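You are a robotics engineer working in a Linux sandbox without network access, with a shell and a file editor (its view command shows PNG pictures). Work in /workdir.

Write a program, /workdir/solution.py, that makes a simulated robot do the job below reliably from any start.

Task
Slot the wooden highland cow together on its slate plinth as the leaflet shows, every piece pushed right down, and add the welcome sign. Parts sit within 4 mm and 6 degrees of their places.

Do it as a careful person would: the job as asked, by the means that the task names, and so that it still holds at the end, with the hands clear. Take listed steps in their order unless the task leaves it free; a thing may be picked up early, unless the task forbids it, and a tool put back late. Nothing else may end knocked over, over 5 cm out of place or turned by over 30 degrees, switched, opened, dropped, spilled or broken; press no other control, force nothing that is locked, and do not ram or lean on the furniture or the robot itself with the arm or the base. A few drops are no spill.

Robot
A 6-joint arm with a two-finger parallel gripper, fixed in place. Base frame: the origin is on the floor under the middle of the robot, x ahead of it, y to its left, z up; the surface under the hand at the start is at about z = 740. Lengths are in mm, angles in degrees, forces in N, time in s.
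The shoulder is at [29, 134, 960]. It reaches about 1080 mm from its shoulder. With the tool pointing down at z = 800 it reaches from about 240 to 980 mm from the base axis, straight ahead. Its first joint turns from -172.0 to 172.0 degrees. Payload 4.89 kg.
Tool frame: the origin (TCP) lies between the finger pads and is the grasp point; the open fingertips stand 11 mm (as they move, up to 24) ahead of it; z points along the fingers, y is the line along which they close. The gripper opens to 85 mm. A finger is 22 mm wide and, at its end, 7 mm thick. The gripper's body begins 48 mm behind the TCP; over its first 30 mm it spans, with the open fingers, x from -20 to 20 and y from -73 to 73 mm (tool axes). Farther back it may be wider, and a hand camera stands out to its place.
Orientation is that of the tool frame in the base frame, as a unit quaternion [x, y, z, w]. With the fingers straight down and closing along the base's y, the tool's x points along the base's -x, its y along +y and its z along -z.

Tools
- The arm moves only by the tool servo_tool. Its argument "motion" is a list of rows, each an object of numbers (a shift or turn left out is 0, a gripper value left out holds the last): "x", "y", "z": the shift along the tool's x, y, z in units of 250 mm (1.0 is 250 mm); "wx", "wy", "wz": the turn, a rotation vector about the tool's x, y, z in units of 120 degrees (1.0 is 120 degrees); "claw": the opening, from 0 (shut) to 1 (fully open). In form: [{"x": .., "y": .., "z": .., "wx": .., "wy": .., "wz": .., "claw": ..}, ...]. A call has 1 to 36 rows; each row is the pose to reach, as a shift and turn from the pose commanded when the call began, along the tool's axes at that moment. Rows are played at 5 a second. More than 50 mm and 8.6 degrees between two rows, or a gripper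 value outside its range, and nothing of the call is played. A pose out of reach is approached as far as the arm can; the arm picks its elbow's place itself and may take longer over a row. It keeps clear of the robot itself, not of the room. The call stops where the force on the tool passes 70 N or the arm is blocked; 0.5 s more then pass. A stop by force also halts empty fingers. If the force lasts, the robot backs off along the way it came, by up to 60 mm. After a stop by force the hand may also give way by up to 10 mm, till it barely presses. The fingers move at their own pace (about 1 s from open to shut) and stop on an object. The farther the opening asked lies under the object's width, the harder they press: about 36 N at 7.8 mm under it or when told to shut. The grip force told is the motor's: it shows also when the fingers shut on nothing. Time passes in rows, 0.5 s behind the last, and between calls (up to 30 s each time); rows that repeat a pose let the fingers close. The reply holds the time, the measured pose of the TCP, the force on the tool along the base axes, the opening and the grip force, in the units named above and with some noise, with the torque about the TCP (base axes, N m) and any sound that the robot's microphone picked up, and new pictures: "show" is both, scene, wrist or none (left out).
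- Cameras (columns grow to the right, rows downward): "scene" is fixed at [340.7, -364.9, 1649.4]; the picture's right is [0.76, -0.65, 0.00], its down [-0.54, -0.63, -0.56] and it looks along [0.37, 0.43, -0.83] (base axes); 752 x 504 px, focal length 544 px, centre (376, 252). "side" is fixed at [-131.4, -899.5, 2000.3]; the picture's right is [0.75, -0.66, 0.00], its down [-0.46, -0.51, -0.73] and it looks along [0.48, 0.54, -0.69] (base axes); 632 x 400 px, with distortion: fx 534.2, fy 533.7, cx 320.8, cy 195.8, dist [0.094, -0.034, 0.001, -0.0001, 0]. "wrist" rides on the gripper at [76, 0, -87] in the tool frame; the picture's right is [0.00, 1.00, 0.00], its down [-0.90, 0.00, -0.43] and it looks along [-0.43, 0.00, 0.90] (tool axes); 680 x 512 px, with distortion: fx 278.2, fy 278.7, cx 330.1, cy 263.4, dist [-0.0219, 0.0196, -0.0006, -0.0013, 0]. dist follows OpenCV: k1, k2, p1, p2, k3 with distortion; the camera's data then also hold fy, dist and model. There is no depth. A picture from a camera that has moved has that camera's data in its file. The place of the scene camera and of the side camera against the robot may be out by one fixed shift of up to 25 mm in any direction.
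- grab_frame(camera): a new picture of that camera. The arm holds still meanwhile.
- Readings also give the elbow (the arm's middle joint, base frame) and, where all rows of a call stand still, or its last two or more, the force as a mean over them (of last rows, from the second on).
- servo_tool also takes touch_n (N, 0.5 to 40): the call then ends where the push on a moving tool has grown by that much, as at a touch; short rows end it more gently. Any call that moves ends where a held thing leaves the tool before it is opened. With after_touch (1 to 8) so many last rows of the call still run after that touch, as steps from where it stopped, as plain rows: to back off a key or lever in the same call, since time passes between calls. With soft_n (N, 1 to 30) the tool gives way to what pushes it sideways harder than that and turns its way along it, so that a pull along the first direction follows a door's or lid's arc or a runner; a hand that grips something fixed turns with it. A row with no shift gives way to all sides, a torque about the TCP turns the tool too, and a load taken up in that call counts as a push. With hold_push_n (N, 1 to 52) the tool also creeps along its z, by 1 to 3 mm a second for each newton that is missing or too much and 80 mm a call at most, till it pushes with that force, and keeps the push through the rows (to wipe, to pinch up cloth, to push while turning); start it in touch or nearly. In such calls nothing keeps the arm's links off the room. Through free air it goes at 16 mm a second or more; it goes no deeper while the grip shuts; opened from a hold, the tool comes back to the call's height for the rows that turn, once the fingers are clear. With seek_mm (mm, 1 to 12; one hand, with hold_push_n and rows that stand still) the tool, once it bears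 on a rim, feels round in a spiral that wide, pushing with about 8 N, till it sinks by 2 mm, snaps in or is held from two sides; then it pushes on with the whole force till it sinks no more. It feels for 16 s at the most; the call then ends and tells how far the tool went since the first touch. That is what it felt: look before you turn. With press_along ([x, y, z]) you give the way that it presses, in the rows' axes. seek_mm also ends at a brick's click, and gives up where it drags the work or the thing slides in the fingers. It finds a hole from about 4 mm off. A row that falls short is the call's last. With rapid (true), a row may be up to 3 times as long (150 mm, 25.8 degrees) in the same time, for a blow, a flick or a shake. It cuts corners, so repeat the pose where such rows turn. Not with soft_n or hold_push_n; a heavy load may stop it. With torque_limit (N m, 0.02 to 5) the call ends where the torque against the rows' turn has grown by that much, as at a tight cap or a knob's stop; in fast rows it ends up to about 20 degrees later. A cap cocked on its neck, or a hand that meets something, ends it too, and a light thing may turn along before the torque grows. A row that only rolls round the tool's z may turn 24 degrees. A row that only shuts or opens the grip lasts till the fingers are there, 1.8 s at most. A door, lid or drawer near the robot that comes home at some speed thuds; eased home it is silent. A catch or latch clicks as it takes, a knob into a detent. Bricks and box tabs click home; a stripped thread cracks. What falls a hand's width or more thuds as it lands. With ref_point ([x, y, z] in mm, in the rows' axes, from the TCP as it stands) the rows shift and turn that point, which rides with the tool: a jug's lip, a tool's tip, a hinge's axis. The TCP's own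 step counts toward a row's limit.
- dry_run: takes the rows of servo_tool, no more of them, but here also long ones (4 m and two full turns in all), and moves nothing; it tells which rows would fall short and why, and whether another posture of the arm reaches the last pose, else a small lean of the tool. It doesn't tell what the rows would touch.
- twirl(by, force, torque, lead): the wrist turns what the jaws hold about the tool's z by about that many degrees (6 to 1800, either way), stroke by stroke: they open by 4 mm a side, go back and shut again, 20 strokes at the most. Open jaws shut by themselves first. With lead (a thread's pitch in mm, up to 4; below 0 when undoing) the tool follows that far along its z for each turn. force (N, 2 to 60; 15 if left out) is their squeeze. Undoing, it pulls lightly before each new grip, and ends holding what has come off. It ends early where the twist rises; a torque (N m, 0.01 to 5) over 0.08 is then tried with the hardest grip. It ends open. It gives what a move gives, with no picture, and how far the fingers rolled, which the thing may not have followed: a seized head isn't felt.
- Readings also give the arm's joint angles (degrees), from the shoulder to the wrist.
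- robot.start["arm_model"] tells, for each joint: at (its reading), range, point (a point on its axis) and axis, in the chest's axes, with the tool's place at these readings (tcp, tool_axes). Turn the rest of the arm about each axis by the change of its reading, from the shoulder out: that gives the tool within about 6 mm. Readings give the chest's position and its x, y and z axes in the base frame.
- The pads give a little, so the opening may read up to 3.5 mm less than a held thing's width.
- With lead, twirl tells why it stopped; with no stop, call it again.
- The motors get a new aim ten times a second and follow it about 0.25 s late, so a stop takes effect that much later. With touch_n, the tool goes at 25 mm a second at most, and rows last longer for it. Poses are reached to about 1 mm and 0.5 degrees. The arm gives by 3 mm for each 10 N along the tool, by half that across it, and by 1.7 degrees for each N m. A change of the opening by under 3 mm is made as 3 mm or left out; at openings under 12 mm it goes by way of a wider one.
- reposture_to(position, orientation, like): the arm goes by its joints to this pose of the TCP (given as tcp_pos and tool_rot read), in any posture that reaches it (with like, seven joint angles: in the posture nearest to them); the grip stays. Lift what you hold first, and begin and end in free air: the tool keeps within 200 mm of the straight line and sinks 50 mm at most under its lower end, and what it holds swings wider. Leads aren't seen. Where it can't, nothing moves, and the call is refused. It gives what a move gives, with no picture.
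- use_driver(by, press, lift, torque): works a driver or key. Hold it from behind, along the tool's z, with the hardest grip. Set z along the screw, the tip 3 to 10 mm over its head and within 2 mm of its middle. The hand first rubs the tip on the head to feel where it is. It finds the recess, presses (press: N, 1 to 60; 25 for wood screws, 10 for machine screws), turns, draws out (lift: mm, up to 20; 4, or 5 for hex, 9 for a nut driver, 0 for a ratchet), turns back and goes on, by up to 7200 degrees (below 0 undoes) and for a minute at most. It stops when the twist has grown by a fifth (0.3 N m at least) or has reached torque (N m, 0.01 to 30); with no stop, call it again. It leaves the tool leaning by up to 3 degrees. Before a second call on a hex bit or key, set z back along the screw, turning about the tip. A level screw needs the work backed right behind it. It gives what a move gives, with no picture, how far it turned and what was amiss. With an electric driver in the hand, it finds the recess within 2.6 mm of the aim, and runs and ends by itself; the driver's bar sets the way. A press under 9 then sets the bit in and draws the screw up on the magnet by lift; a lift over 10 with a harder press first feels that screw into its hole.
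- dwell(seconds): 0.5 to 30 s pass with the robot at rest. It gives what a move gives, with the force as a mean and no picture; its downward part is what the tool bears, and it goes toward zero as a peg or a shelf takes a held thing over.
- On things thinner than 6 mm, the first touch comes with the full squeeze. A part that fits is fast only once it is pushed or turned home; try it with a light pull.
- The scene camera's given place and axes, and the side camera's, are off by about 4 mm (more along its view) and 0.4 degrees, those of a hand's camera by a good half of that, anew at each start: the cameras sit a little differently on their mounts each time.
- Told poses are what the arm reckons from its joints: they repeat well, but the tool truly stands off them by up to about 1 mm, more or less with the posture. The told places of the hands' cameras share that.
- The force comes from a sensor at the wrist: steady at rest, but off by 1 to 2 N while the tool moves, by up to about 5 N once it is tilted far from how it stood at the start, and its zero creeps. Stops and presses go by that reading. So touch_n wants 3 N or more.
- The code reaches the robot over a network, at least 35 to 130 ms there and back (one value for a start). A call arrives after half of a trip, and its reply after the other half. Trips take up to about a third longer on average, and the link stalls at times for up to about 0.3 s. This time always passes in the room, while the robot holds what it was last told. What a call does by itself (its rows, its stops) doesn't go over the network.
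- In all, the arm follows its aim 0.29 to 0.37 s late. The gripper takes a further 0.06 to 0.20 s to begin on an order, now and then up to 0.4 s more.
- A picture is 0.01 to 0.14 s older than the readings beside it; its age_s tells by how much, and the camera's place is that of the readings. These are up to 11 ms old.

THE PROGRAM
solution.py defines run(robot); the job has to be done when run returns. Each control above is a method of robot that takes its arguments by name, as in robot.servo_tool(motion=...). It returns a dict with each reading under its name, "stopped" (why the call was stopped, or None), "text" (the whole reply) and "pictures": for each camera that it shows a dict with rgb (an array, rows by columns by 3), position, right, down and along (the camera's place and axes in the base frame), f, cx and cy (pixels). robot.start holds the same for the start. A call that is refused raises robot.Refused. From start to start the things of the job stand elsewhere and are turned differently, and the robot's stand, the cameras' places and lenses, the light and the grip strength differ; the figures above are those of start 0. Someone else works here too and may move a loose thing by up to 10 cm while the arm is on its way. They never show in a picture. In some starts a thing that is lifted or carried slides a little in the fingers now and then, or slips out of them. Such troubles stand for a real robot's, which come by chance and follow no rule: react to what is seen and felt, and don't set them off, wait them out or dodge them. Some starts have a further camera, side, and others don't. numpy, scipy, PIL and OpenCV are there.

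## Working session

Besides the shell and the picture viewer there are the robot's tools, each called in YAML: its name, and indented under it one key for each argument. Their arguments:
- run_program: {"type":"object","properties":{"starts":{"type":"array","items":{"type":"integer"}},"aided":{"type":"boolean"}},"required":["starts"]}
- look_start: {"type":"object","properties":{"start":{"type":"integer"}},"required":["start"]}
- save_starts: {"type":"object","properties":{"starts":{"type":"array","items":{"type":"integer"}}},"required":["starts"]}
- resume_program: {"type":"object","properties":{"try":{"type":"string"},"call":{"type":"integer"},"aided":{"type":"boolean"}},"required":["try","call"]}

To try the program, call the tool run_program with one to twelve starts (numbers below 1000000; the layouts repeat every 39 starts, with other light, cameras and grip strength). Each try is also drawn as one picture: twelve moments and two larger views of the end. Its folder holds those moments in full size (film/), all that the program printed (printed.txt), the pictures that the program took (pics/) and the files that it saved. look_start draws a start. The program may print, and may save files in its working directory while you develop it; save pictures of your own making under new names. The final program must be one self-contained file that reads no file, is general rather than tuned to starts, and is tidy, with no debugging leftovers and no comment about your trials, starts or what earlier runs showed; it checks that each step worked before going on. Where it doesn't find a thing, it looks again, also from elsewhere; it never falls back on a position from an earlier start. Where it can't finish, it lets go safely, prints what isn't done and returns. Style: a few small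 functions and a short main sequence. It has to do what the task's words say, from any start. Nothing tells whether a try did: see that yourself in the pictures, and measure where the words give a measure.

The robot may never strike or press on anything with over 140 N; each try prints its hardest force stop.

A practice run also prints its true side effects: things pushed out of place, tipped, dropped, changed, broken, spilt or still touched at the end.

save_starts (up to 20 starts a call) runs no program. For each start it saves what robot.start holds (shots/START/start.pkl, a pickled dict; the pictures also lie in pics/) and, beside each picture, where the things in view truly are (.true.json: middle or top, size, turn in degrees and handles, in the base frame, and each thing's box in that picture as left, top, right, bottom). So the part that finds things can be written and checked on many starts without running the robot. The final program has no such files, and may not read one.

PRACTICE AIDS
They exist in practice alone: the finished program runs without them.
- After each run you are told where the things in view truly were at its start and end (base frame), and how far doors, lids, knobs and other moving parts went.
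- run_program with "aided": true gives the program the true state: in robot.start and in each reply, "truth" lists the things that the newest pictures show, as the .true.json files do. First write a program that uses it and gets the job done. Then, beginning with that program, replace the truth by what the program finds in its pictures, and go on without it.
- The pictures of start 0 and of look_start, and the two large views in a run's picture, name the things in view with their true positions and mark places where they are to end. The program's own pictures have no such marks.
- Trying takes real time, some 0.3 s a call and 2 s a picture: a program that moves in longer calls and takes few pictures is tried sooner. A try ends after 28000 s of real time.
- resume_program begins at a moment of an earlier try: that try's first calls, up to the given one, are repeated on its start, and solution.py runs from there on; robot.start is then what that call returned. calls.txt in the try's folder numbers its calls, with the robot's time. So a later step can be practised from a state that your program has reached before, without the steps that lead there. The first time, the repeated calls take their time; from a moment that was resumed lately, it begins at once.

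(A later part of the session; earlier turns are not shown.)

run_program:
  starts: [324,325,326,327,328,329,330,331,332,333,334,335]

```text
start 324: the program ran to its end; ended at 753 s after 350 calls; force stops 0; side effects: none; picture: runs/052_start324/film.png
truly, at the start (base frame, mm): large rib middle [692.0, 297.0, 794.0], turned -19.0 degrees; pair of legs middle [681.0, 265.0, 790.0], turned -19.0 degrees; cow face middle [671.0, 233.0, 780.0], turned -19.0 degrees; small rib middle [660.0, 201.0, 783.0], turned -19.0 degrees; cow muzzle middle [649.0, 168.0, 767.0], turned -19.0 degrees; medium rib middle [638.0, 136.0, 789.0], turned -19.0 degrees; cow tail middle [741.0, -342.0, 778.0], turned -7.0 degrees; medium rib middle [737.0, -375.0, 789.0], turned -7.0 degrees; pair of horns middle [733.0, -409.0, 783.0], turned -7.0 degrees; pair of legs middle [729.0, -443.0, 790.0], turned -7.0 degrees; small rib middle [725.0, -477.0, 783.0], turned -7.0 degrees; cow fringe middle [720.0, -510.0, 769.0], turned -7.0 degrees; large rib middle [716.0, -544.0, 794.0], turned -7.0 degrees; cow backbone middle [860.0, 258.0, 783.0], turned -76.0 degrees; welcome sign middle [873.0, -397.0, 765.0], turned -82.0 degrees; slate plinth middle [790.0, -100.0, 750.0], turned -90.0 degrees
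truly, at the end (base frame, mm): large rib middle [790.0, -98.0, 837.0], turned 0.0 degrees; pair of legs middle [790.0, -62.0, 790.0], turned 0.0 degrees; cow face middle [790.0, -6.0, 854.0], turned 0.0 degrees; small rib middle [790.0, -50.0, 835.0], turned 0.0 degrees; cow muzzle middle [790.0, 36.0, 831.0], turned 0.0 degrees; medium rib middle [790.0, -74.0, 836.0], turned 0.0 degrees; cow tail middle [790.0, -195.0, 838.0], turned -1.0 degrees; medium rib middle [790.0, -146.0, 836.0], turned 0.0 degrees; pair of horns middle [790.0, -28.0, 871.0], turned 0.0 degrees; pair of legs middle [790.0, -158.0, 790.0], turned 0.0 degrees; small rib middle [790.0, -171.0, 835.0], turned 0.0 degrees; cow fringe middle [790.0, 14.0, 869.0], turned 0.0 degrees; large rib middle [790.0, -122.0, 837.0], turned 0.0 degrees; cow backbone middle [790.0, -80.0, 837.0], turned -90.0 degrees; welcome sign middle [734.0, -100.0, 765.0], turned -90.0 degrees; slate plinth middle [790.0, -100.0, 750.0], turned -90.0 degrees
Done

start 325: the program ran to its end; ended at 765 s after 350 calls; force stops 0; side effects: none; picture: runs/052_start325/film.png
truly, at the start (base frame, mm): large rib middle [745.0, 390.0, 794.0], turned -18.0 degrees; pair of legs middle [735.0, 358.0, 790.0], turned -18.0 degrees; cow face middle [725.0, 326.0, 780.0], turned -18.0 degrees; small rib middle [714.0, 293.0, 783.0], turned -18.0 degrees; cow muzzle middle [704.0, 261.0, 767.0], turned -18.0 degrees; medium rib middle [694.0, 228.0, 789.0], turned -18.0 degrees; cow tail middle [721.0, -179.0, 778.0], turned -16.0 degrees; medium rib middle [712.0, -212.0, 789.0], turned -16.0 degrees; pair of horns middle [703.0, -245.0, 783.0], turned -16.0 degrees; pair of legs middle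 [694.0, -277.0, 790.0], turned -16.0 degrees; small rib middle [684.0, -310.0, 783.0], turned -16.0 degrees; cow fringe middle [675.0, -343.0, 769.0], turned -16.0 degrees; large rib middle [666.0, -375.0, 794.0], turned -16.0 degrees; cow backbone middle [857.0, 388.0, 783.0], turned -97.0 degrees; welcome sign middle [877.0, -264.0, 765.0], turned -63.0 degrees; slotted holder middle [694.0, -277.0, 749.0], turned -106.0 degrees
truly, at the end (base frame, mm): large rib middle [790.0, 52.0, 837.0], turned 0.0 degrees; pair of legs middle [790.0, 88.0, 790.0], turned 0.0 degrees; cow face middle [790.0, 144.0, 854.0], turned 0.0 degrees; small rib middle [790.0, 100.0, 835.0], turned -1.0 degrees; cow muzzle middle [790.0, 186.0, 831.0], turned 0.0 degrees; medium rib middle [790.0, 76.0, 836.0], turned 0.0 degrees; cow tail middle [790.0, -43.0, 838.0], turned 0.0 degrees; medium rib middle [790.0, 4.0, 836.0], turned -1.0 degrees; pair of horns middle [790.0, 123.0, 871.0], turned 0.0 degrees; pair of legs middle [790.0, -8.0, 790.0], turned 0.0 degrees; small rib middle [790.0, -20.0, 835.0], turned 0.0 degrees; cow fringe middle [790.0, 165.0, 869.0], turned 0.0 degrees; large rib middle [790.0, 28.0, 837.0], turned -1.0 degrees; cow backbone middle [790.0, 71.0, 837.0], turned -90.0 degrees; welcome sign middle [734.0, 50.0, 765.0], turned -90.0 degrees; slate plinth middle [790.0, 50.0, 750.0], turned -90.0 degrees
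Done

start 326: the program ran to its end; ended at 1103 s after 507 calls; force stops 0; side effects: none; picture: runs/052_start326/film.png
truly, at the start (base frame, mm): large rib middle [774.0, 403.0, 794.0], turned -20.0 degrees; pair of legs middle [762.0, 371.0, 790.0], turned -20.0 degrees; cow face middle [751.0, 339.0, 780.0], turned -20.0 degrees; small rib middle [739.0, 307.0, 783.0], turned -20.0 degrees; cow muzzle middle [728.0, 275.0, 767.0], turned -20.0 degrees; medium rib middle [717.0, 243.0, 789.0], turned -20.0 degrees; cow tail middle [686.0, -149.0, 778.0], turned 25.0 degrees; medium rib middle [700.0, -180.0, 789.0], turned 25.0 degrees; pair of horns middle [714.0, -211.0, 783.0], turned 25.0 degrees; pair of legs middle [729.0, -242.0, 790.0], turned 25.0 degrees; small rib middle [743.0, -272.0, 783.0], turned 25.0 degrees; cow fringe middle [757.0, -303.0, 769.0], turned 25.0 degrees; large rib middle [771.0, -334.0, 794.0], turned 25.0 degrees; cow backbone middle [898.0, 391.0, 783.0], turned -96.0 degrees; welcome sign middle [918.0, -250.0, 765.0], turned -107.0 degrees
truly, at the end (base frame, mm): large rib middle [790.0, 52.0, 837.0], turned 0.0 degrees; pair of legs middle [790.0, 88.0, 790.0], turned 0.0 degrees; cow face middle [790.0, 144.0, 854.0], turned 0.0 degrees; small rib middle [791.0, 100.0, 835.0], turned 0.0 degrees; cow muzzle middle [791.0, 186.0, 831.0], turned -2.0 degrees; medium rib middle [790.0, 76.0, 836.0], turned 0.0 degrees; cow tail middle [790.0, -44.0, 838.0], turned 0.0 degrees; medium rib middle [790.0, 4.0, 836.0], turned -1.0 degrees; pair of horns middle [790.0, 123.0, 871.0], turned -1.0 degrees; pair of legs middle [790.0, -8.0, 790.0], turned 0.0 degrees; small rib middle [790.0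, -20.0, 835.0], turned 0.0 degrees; cow fringe middle [791.0, 165.0, 869.0], turned 180.0 degrees; large rib middle [790.0, 28.0, 837.0], turned -1.0 degrees; cow backbone middle [790.0, 70.0, 837.0], turned -90.0 degrees; welcome sign middle [734.0, 50.0, 765.0], turned -90.0 degrees; slate plinth middle [790.0, 50.0, 750.0], turned -90.0 degrees
Trouble with the fringe: the hand is empty
Done

start 327: the program ran to its end; ended at 735 s after 349 calls; force stops 0; side effects: none; picture: runs/052_start327/film.png
truly, at the start (base frame, mm): large rib middle [751.0, 266.0, 794.0], turned -21.0 degrees; pair of legs middle [739.0, 234.0, 790.0], turned -21.0 degrees; cow face middle [727.0, 202.0, 780.0], turned -21.0 degrees; small rib middle [715.0, 170.0, 783.0], turned -21.0 degrees; cow muzzle middle [703.0, 138.0, 767.0], turned -21.0 degrees; medium rib middle [691.0, 107.0, 789.0], turned -21.0 degrees; cow tail middle [646.0, -295.0, 778.0], turned -1.0 degrees; medium rib middle [645.0, -329.0, 789.0], turned -1.0 degrees; pair of horns middle [645.0, -363.0, 783.0], turned -1.0 degrees; pair of legs middle [644.0, -397.0, 790.0], turned -1.0 degrees; small rib middle [643.0, -431.0, 783.0], turned -1.0 degrees; cow fringe middle [643.0, -465.0, 769.0], turned -1.0 degrees; large rib middle [642.0, -499.0, 794.0], turned -1.0 degrees; cow backbone middle [893.0, 228.0, 783.0], turned -88.0 degrees; welcome sign middle [859.0, -332.0, 765.0], turned -123.0 degrees; slotted holder middle [644.0, -397.0, 749.0], turned -91.0 degrees
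truly, at the end (base frame, mm): large rib middle [790.0, -98.0, 837.0], turned 0.0 degrees; pair of legs middle [790.0, -62.0, 790.0], turned 0.0 degrees; cow face middle [790.0, -6.0, 854.0], turned 0.0 degrees; small rib middle [791.0, -50.0, 835.0], turned 0.0 degrees; cow muzzle middle [790.0, 36.0, 831.0], turned 0.0 degrees; medium rib middle [791.0, -74.0, 836.0], turned 0.0 degrees; cow tail middle [790.0, -194.0, 838.0], turned 1.0 degrees; medium rib middle [790.0, -146.0, 836.0], turned 0.0 degrees; pair of horns middle [790.0, -27.0, 871.0], turned 0.0 degrees; pair of legs middle [790.0, -158.0, 790.0], turned 0.0 degrees; small rib middle [791.0, -170.0, 835.0], turned 0.0 degrees; cow fringe middle [790.0, 15.0, 869.0], turned 0.0 degrees; large rib middle [791.0, -122.0, 837.0], turned 0.0 degrees; cow backbone middle [790.0, -79.0, 837.0], turned -90.0 degrees; welcome sign middle [734.0, -100.0, 765.0], turned -90.0 degrees; slate plinth middle [790.0, -100.0, 750.0], turned -90.0 degrees
Done

start 328: the program ran to its end; ended at 728 s after 351 calls; force stops 0; side effects: none; picture: runs/052_start328/film.png
truly, at the start (base frame, mm): large rib middle [724.0, 300.0, 794.0], turned 3.0 degrees; pair of legs middle [725.0, 266.0, 790.0], turned 3.0 degrees; cow face middle [727.0, 232.0, 780.0], turned 3.0 degrees; small rib middle [728.0, 198.0, 783.0], turned 3.0 degrees; cow muzzle middle [730.0, 164.0, 767.0], turned 3.0 degrees; medium rib middle [732.0, 130.0, 789.0], turned 3.0 degrees; cow tail middle [745.0, -226.0, 778.0], turned 1.0 degrees; medium rib middle [746.0, -260.0, 789.0], turned 1.0 degrees; pair of horns middle [747.0, -294.0, 783.0], turned 1.0 degrees; pair of legs middle [748.0, -328.0, 790.0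], turned 1.0 degrees; small rib middle [749.0, -362.0, 783.0], turned 1.0 degrees; cow fringe middle [749.0, -396.0, 769.0], turned 1.0 degrees; large rib middle [750.0, -430.0, 794.0], turned 1.0 degrees; cow backbone middle [974.0, 157.0, 783.0], turned -99.0 degrees; welcome sign middle [907.0, -280.0, 765.0], turned -81.0 degrees
truly, at the end (base frame, mm): large rib middle [840.0, -48.0, 837.0], turned 0.0 degrees; pair of legs middle [840.0, -12.0, 790.0], turned 0.0 degrees; cow face middle [839.0, 44.0, 854.0], turned 0.0 degrees; small rib middle [840.0, 0.0, 835.0], turned 0.0 degrees; cow muzzle middle [839.0, 86.0, 831.0], turned 0.0 degrees; medium rib middle [840.0, -24.0, 836.0], turned 1.0 degrees; cow tail middle [841.0, -144.0, 838.0], turned 1.0 degrees; medium rib middle [841.0, -96.0, 836.0], turned 0.0 degrees; pair of horns middle [839.0, 23.0, 871.0], turned 0.0 degrees; pair of legs middle [840.0, -108.0, 790.0], turned 0.0 degrees; small rib middle [841.0, -120.0, 835.0], turned 0.0 degrees; cow fringe middle [839.0, 65.0, 869.0], turned 0.0 degrees; large rib middle [840.0, -72.0, 837.0], turned 0.0 degrees; cow backbone middle [840.0, -29.0, 837.0], turned -90.0 degrees; welcome sign middle [784.0, -50.0, 765.0], turned -90.0 degrees; slate plinth middle [840.0, -50.0, 750.0], turned -90.0 degrees
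Done

start 329: the program ran to its end; ended at 758 s after 363 calls; force stops 0; side effects: none; picture: runs/052_start329/film.png
truly, at the start (base frame, mm): large rib middle [858.0, 452.0, 794.0], turned -25.0 degrees; pair of legs middle [843.0, 421.0, 790.0], turned -25.0 degrees; cow face middle [829.0, 390.0, 780.0], turned -25.0 degrees; small rib middle [815.0, 359.0, 783.0], turned -25.0 degrees; cow muzzle middle [801.0, 328.0, 767.0], turned -25.0 degrees; medium rib middle [787.0, 297.0, 789.0], turned -25.0 degrees; cow tail middle [872.0, -91.0, 778.0], turned -26.0 degrees; medium rib middle [857.0, -121.0, 789.0], turned -26.0 degrees; pair of horns middle [842.0, -152.0, 783.0], turned -26.0 degrees; pair of legs middle [827.0, -182.0, 790.0], turned -26.0 degrees; small rib middle [812.0, -213.0, 783.0], turned -26.0 degrees; cow fringe middle [797.0, -244.0, 769.0], turned -26.0 degrees; large rib middle [783.0, -274.0, 794.0], turned -26.0 degrees; cow backbone middle [972.0, 474.0, 783.0], turned -89.0 degrees; welcome sign middle [971.0, -178.0, 765.0], turned -89.0 degrees; slotted holder middle [822.0, 374.0, 749.0], turned -115.0 degrees
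truly, at the end (base frame, mm): large rib middle [890.0, 102.0, 837.0], turned 0.0 degrees; pair of legs middle [890.0, 138.0, 790.0], turned 0.0 degrees; cow face middle [890.0, 194.0, 854.0], turned 0.0 degrees; small rib middle [890.0, 150.0, 835.0], turned 0.0 degrees; cow muzzle middle [891.0, 236.0, 831.0], turned -4.0 degrees; medium rib middle [890.0, 126.0, 836.0], turned 0.0 degrees; cow tail middle [890.0, 6.0, 838.0], turned 0.0 degrees; medium rib middle [890.0, 54.0, 836.0], turned -2.0 degrees; pair of horns middle [890.0, 173.0, 871.0], turned 0.0 degrees; pair of legs middle [890.0, 42.0, 790.0], turned 0.0 degrees; small rib middle [890.0, 30.0, 835.0], turned 0.0 degrees; cow fringe middle [891.0, 215.0, 869.0], turned 0.0 degrees; large rib middle [890.0, 78.0, 837.0], turned 0.0 degrees; cow backbone middle [890.0, 120.0, 837.0], turned -90.0 degrees; welcome sign middle [834.0, 100.0, 765.0], turned -90.0 degrees; slate plinth middle [890.0, 100.0, 750.0], turned -90.0 degrees
Done

start 330: the program ran to its end; ended at 744 s after 349 calls; force stops 0; side effects: none; picture: runs/052_start330/film.png
truly, at the start (base frame, mm): large rib middle [731.0, 448.0, 794.0], turned -13.0 degrees; pair of legs middle [723.0, 415.0, 790.0], turned -13.0 degrees; cow face middle [715.0, 382.0, 780.0], turned -13.0 degrees; small rib middle [707.0, 349.0, 783.0], turned -13.0 degrees; cow muzzle middle [700.0, 315.0, 767.0], turned -13.0 degrees; medium rib middle [692.0, 282.0, 789.0], turned -13.0 degrees; cow tail middle [780.0, -173.0, 778.0], turned -9.0 degrees; medium rib middle [774.0, -207.0, 789.0], turned -9.0 degrees; pair of horns middle [769.0, -241.0, 783.0], turned -9.0 degrees; pair of legs middle [763.0, -274.0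, 790.0], turned -9.0 degrees; small rib middle [758.0, -308.0, 783.0], turned -9.0 degrees; cow fringe middle [752.0, -341.0, 769.0], turned -9.0 degrees; large rib middle [747.0, -375.0, 794.0], turned -9.0 degrees; cow backbone middle [838.0, 388.0, 783.0], turned -78.0 degrees; welcome sign middle [909.0, -205.0, 765.0], turned -70.0 degrees; slate plinth middle [840.0, 50.0, 750.0], turned -90.0 degrees
truly, at the end (base frame, mm): large rib middle [840.0, 52.0, 837.0], turned 0.0 degrees; pair of legs middle [840.0, 88.0, 790.0], turned 0.0 degrees; cow face middle [840.0, 144.0, 854.0], turned 0.0 degrees; small rib middle [839.0, 100.0, 835.0], turned 0.0 degrees; cow muzzle middle [840.0, 186.0, 831.0], turned 2.0 degrees; medium rib middle [840.0, 76.0, 836.0], turned 0.0 degrees; cow tail middle [839.0, -44.0, 838.0], turned 0.0 degrees; medium rib middle [839.0, 4.0, 836.0], turned 0.0 degrees; pair of horns middle [839.0, 123.0, 871.0], turned 0.0 degrees; pair of legs middle [840.0, -8.0, 790.0], turned 0.0 degrees; small rib middle [840.0, -20.0, 835.0], turned 0.0 degrees; cow fringe middle [839.0, 165.0, 869.0], turned 0.0 degrees; large rib middle [839.0, 28.0, 837.0], turned 0.0 degrees; cow backbone middle [839.0, 70.0, 837.0], turned -90.0 degrees; welcome sign middle [784.0, 50.0, 765.0], turned -90.0 degrees; slate plinth middle [840.0, 50.0, 750.0], turned -90.0 degrees
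Done

start 331: the program ran to its end; ended at 956 s after 432 calls; force stops 0; side effects: none; picture: runs/052_start331/film.png
truly, at the start (base frame, mm): large rib middle [674.0, 469.0, 794.0], turned 24.0 degrees; pair of legs middle [688.0, 438.0, 790.0], turned 24.0 degrees; cow face middle [702.0, 407.0, 780.0], turned 24.0 degrees; small rib middle [716.0, 376.0, 783.0], turned 24.0 degrees; cow muzzle middle [730.0, 345.0, 767.0], turned 24.0 degrees; medium rib middle [744.0, 314.0, 789.0], turned 24.0 degrees; cow tail middle [774.0, -142.0, 778.0], turned -21.0 degrees; medium rib middle [761.0, -174.0, 789.0], turned -21.0 degrees; pair of horns middle [749.0, -206.0, 783.0], turned -21.0 degrees; pair of legs middle [737.0, -237.0, 790.0], turned -21.0 degrees; small rib middle [724.0, -269.0, 783.0], turned -21.0 degrees; cow fringe middle [712.0, -301.0, 769.0], turned -21.0 degrees; large rib middle [699.0, -332.0, 794.0], turned -21.0 degrees; cow backbone middle [849.0, 336.0, 783.0], turned -91.0 degrees; welcome sign middle [955.0, -211.0, 765.0], turned -105.0 degrees; slotted holder middle [737.0, -237.0, 749.0], turned -111.0 degrees
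truly, at the end (base frame, mm): large rib middle [790.0, 28.0, 837.0], turned 0.0 degrees; pair of legs middle [790.0, -8.0, 790.0], turned 0.0 degrees; cow face middle [790.0, 144.0, 854.0], turned 0.0 degrees; small rib middle [790.0, 100.0, 835.0], turned 0.0 degrees; cow muzzle middle [791.0, 186.0, 831.0], turned 0.0 degrees; medium rib middle [790.0, 76.0, 836.0], turned 180.0 degrees; cow tail middle [789.0, -44.0, 838.0], turned 0.0 degrees; medium rib middle [790.0, 4.0, 836.0], turned 0.0 degrees; pair of horns middle [790.0, 123.0, 871.0], turned 0.0 degrees; pair of legs middle [790.0, 88.0, 790.0], turned 0.0 degrees; small rib middle [790.0, -20.0, 835.0], turned 0.0 degrees; cow fringe middle [790.0, 165.0, 869.0], turned 0.0 degrees; large rib middle [790.0, 52.0, 837.0], turned 0.0 degrees; cow backbone middle [790.0, 71.0, 837.0], turned -90.0 degrees; welcome sign middle [734.0, 50.0, 765.0], turned -90.0 degrees; slate plinth middle [790.0, 50.0, 750.0], turned -90.0 degrees
Trouble with the medium rib: the hand is empty
Done

start 332: the program ran to its end; ended at 723 s after 352 calls; force stops 0; side effects: none; picture: runs/052_start332/film.png
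truly, at the start (base frame, mm): large rib middle [813.0, 467.0, 794.0], turned 1.0 degrees; pair of legs middle [813.0, 433.0, 790.0], turned 1.0 degrees; cow face middle [814.0, 399.0, 780.0], turned 1.0 degrees; small rib middle [814.0, 365.0, 783.0], turned 1.0 degrees; cow muzzle middle [814.0, 331.0, 767.0], turned 1.0 degrees; medium rib middle [815.0, 297.0, 789.0], turned 1.0 degrees; cow tail middle [730.0, -161.0, 778.0], turned 4.0 degrees; medium rib middle [733.0, -194.0, 789.0], turned 4.0 degrees; pair of horns middle [735.0, -228.0, 783.0], turned 4.0 degrees; pair of legs middle [737.0, -262.0, 790.0], turned 4.0 degrees; small rib middle [740.0, -296.0, 783.0], turned 4.0 degrees; cow fringe middle [742.0, -330.0, 769.0], turned 4.0 degrees; large rib middle [745.0, -364.0, 794.0], turned 4.0 degrees; cow backbone middle [954.0, 242.0, 783.0], turned -88.0 degrees; welcome sign middle [886.0, -247.0, 765.0], turned -98.0 degrees; slate plinth middle [840.0, 50.0, 750.0], turned -90.0 degrees
truly, at the end (base frame, mm): large rib middle [840.0, 52.0, 837.0], turned 0.0 degrees; pair of legs middle [840.0, 88.0, 790.0], turned 0.0 degrees; cow face middle [840.0, 143.0, 854.0], turned 0.0 degrees; small rib middle [840.0, 100.0, 835.0], turned 0.0 degrees; cow muzzle middle [840.0, 186.0, 831.0], turned 0.0 degrees; medium rib middle [840.0, 76.0, 836.0], turned 0.0 degrees; cow tail middle [841.0, -44.0, 838.0], turned 0.0 degrees; medium rib middle [840.0, 4.0, 836.0], turned 0.0 degrees; pair of horns middle [840.0, 122.0, 871.0], turned 0.0 degrees; pair of legs middle [840.0, -8.0, 790.0], turned 0.0 degrees; small rib middle [840.0, -20.0, 835.0], turned 0.0 degrees; cow fringe middle [840.0, 165.0, 869.0], turned 0.0 degrees; large rib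 middle [840.0, 28.0, 837.0], turned 0.0 degrees; cow backbone middle [840.0, 70.0, 837.0], turned -90.0 degrees; welcome sign middle [784.0, 50.0, 765.0], turned -90.0 degrees; slate plinth middle [840.0, 50.0, 750.0], turned -90.0 degrees
Done

start 333: the program ran to its end; ended at 758 s after 362 calls; force stops 0; side effects: none; picture: runs/052_start333/film.png
truly, at the start (base frame, mm): large rib middle [790.0, 350.0, 794.0], turned 7.0 degrees; pair of legs middle [794.0, 316.0, 790.0], turned 7.0 degrees; cow face middle [798.0, 282.0, 780.0], turned 7.0 degrees; small rib middle [803.0, 249.0, 783.0], turned 7.0 degrees; cow muzzle middle [807.0, 215.0, 767.0], turned 7.0 degrees; medium rib middle [811.0, 181.0, 789.0], turned 7.0 degrees; cow tail middle [860.0, -218.0, 778.0], turned -7.0 degrees; medium rib middle [855.0, -252.0, 789.0], turned -7.0 degrees; pair of horns middle [851.0, -285.0, 783.0], turned -7.0 degrees; pair of legs middle [847.0, -319.0, 790.0], turned -7.0 degrees; small rib middle [842.0, -353.0, 783.0], turned -7.0 degrees; cow fringe middle [838.0, -387.0, 769.0], turned -7.0 degrees; large rib middle [834.0, -420.0, 794.0], turned -7.0 degrees; cow backbone middle [1050.0, 315.0, 783.0], turned -59.0 degrees; welcome sign middle [1015.0, -270.0, 765.0], turned -90.0 degrees
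truly, at the end (base frame, mm): large rib middle [940.0, 2.0, 837.0], turned 0.0 degrees; pair of legs middle [940.0, 38.0, 790.0], turned 0.0 degrees; cow face middle [940.0, 94.0, 854.0], turned 0.0 degrees; small rib middle [940.0, 50.0, 835.0], turned 0.0 degrees; cow muzzle middle [940.0, 136.0, 831.0], turned 0.0 degrees; medium rib middle [940.0, 26.0, 836.0], turned 0.0 degrees; cow tail middle [940.0, -94.0, 838.0], turned 0.0 degrees; medium rib middle [940.0, -46.0, 836.0], turned 0.0 degrees; pair of horns middle [940.0, 73.0, 871.0], turned 0.0 degrees; pair of legs middle [940.0, -58.0, 790.0], turned 0.0 degrees; small rib middle [940.0, -70.0, 835.0], turned 0.0 degrees; cow fringe middle [940.0, 115.0, 869.0], turned 0.0 degrees; large rib middle [940.0, -22.0, 837.0], turned 0.0 degrees; cow backbone middle [940.0, 21.0, 837.0], turned -90.0 degrees; welcome sign middle [884.0, 0.0, 765.0], turned -90.0 degrees; slate plinth middle [940.0, 0.0, 750.0], turned -90.0 degrees
Done

start 334: the program ran to its end; ended at 796 s after 377 calls; force stops 0; side effects: none; picture: runs/052_start334/film.png
truly, at the start (base frame, mm): large rib middle [814.0, 274.0, 794.0], turned -19.0 degrees; pair of legs middle [802.0, 242.0, 790.0], turned -19.0 degrees; cow face middle [791.0, 210.0, 780.0], turned -19.0 degrees; small rib middle [780.0, 178.0, 783.0], turned -19.0 degrees; cow muzzle middle [769.0, 146.0, 767.0], turned -19.0 degrees; medium rib middle [758.0, 114.0, 789.0], turned -19.0 degrees; cow tail middle [699.0, -334.0, 778.0], turned 28.0 degrees; medium rib middle [716.0, -364.0, 789.0], turned 28.0 degrees; pair of horns middle [732.0, -394.0, 783.0], turned 28.0 degrees; pair of legs middle [748.0, -424.0, 790.0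], turned 28.0 degrees; small rib middle [764.0, -454.0, 783.0], turned 28.0 degrees; cow fringe middle [780.0, -484.0, 769.0], turned 28.0 degrees; large rib middle [796.0, -514.0, 794.0], turned 28.0 degrees; cow backbone middle [940.0, 270.0, 783.0], turned -87.0 degrees; welcome sign middle [987.0, -347.0, 765.0], turned -73.0 degrees; slate plinth middle [840.0, -100.0, 750.0], turned -90.0 degrees
truly, at the end (base frame, mm): large rib middle [840.0, -98.0, 837.0], turned 0.0 degrees; pair of legs middle [840.0, -62.0, 790.0], turned 0.0 degrees; cow face middle [841.0, -6.0, 854.0], turned -1.0 degrees; small rib middle [841.0, -50.0, 835.0], turned -1.0 degrees; cow muzzle middle [841.0, 36.0, 831.0], turned 0.0 degrees; medium rib middle [840.0, -74.0, 836.0], turned -1.0 degrees; cow tail middle [839.0, -194.0, 838.0], turned -1.0 degrees; medium rib middle [839.0, -146.0, 836.0], turned 0.0 degrees; pair of horns middle [840.0, -27.0, 871.0], turned -1.0 degrees; pair of legs middle [840.0, -158.0, 790.0], turned 0.0 degrees; small rib middle [840.0, -170.0, 835.0], turned 0.0 degrees; cow fringe middle [841.0, 15.0, 869.0], turned 0.0 degrees; large rib middle [840.0, -122.0, 837.0], turned 0.0 degrees; cow backbone middle [840.0, -80.0, 837.0], turned -90.0 degrees; welcome sign middle [784.0, -100.0, 765.0], turned -90.0 degrees; slate plinth middle [840.0, -100.0, 750.0], turned -90.0 degrees
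Done

start 335: the program ran to its end; ended at 740 s after 353 calls; force stops 0; side effects: none; picture: runs/052_start335/film.png
truly, at the start (base frame, mm): large rib middle [746.0, 351.0, 794.0], turned -2.0 degrees; pair of legs middle [744.0, 317.0, 790.0], turned -2.0 degrees; cow face middle [743.0, 283.0, 780.0], turned -2.0 degrees; small rib middle [742.0, 249.0, 783.0], turned -2.0 degrees; cow muzzle middle [741.0, 215.0, 767.0], turned -2.0 degrees; medium rib middle [740.0, 181.0, 789.0], turned -2.0 degrees; cow tail middle [697.0, -107.0, 778.0], turned -7.0 degrees; medium rib middle [693.0, -141.0, 789.0], turned -7.0 degrees; pair of horns middle [689.0, -175.0, 783.0], turned -7.0 degrees; pair of legs middle [685.0, -209.0, 790.0], turned -7.0 degrees; small rib middle [681.0, -242.0, 783.0], turned -7.0 degrees; cow fringe middle [677.0, -276.0, 769.0], turned -7.0 degrees; large rib middle [673.0, -310.0, 794.0], turned -7.0 degrees; cow backbone middle [890.0, 353.0, 783.0], turned -72.0 degrees; welcome sign middle [842.0, -313.0, 765.0], turned -91.0 degrees; slotted holder middle [685.0, -209.0, 749.0], turned -97.0 degrees
truly, at the end (base frame, mm): large rib middle [840.0, -22.0, 837.0], turned 0.0 degrees; pair of legs middle [840.0, -58.0, 790.0], turned 0.0 degrees; cow face middle [841.0, 94.0, 854.0], turned 0.0 degrees; small rib middle [840.0, 50.0, 835.0], turned -1.0 degrees; cow muzzle middle [841.0, 136.0, 831.0], turned -1.0 degrees; medium rib middle [840.0, 26.0, 836.0], turned -1.0 degrees; cow tail middle [840.0, -94.0, 838.0], turned -1.0 degrees; medium rib middle [840.0, -46.0, 836.0], turned 0.0 degrees; pair of horns middle [841.0, 73.0, 871.0], turned 0.0 degrees; pair of legs middle [840.0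, 38.0, 790.0], turned 0.0 degrees; small rib middle [839.0, -70.0, 835.0], turned 0.0 degrees; cow fringe middle [841.0, 115.0, 869.0], turned 0.0 degrees; large rib middle [840.0, 2.0, 837.0], turned 0.0 degrees; cow backbone middle [840.0, 21.0, 837.0], turned -90.0 degrees; welcome sign middle [784.0, 0.0, 765.0], turned -90.0 degrees; slate plinth middle [840.0, 0.0, 750.0], turned -90.0 degrees
Done
```

View /workdir/runs/052_start326/film.png

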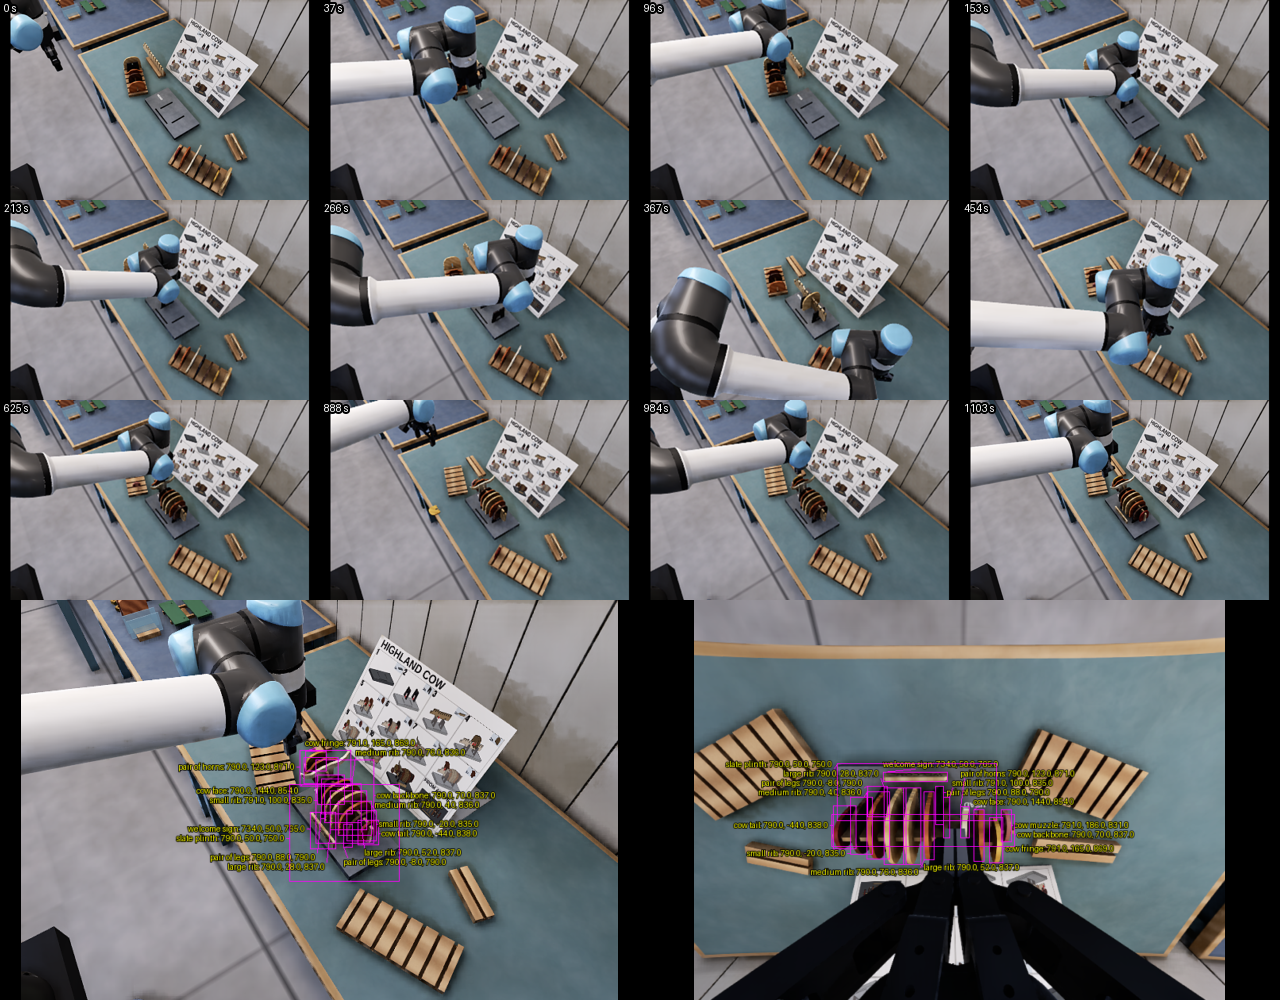

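```bash
cd /workdir && cmp solution.py runs/052_start335/solution.py && echo "solution.py is the file that was tried"
```

```text
solution.py is the file that was tried
```

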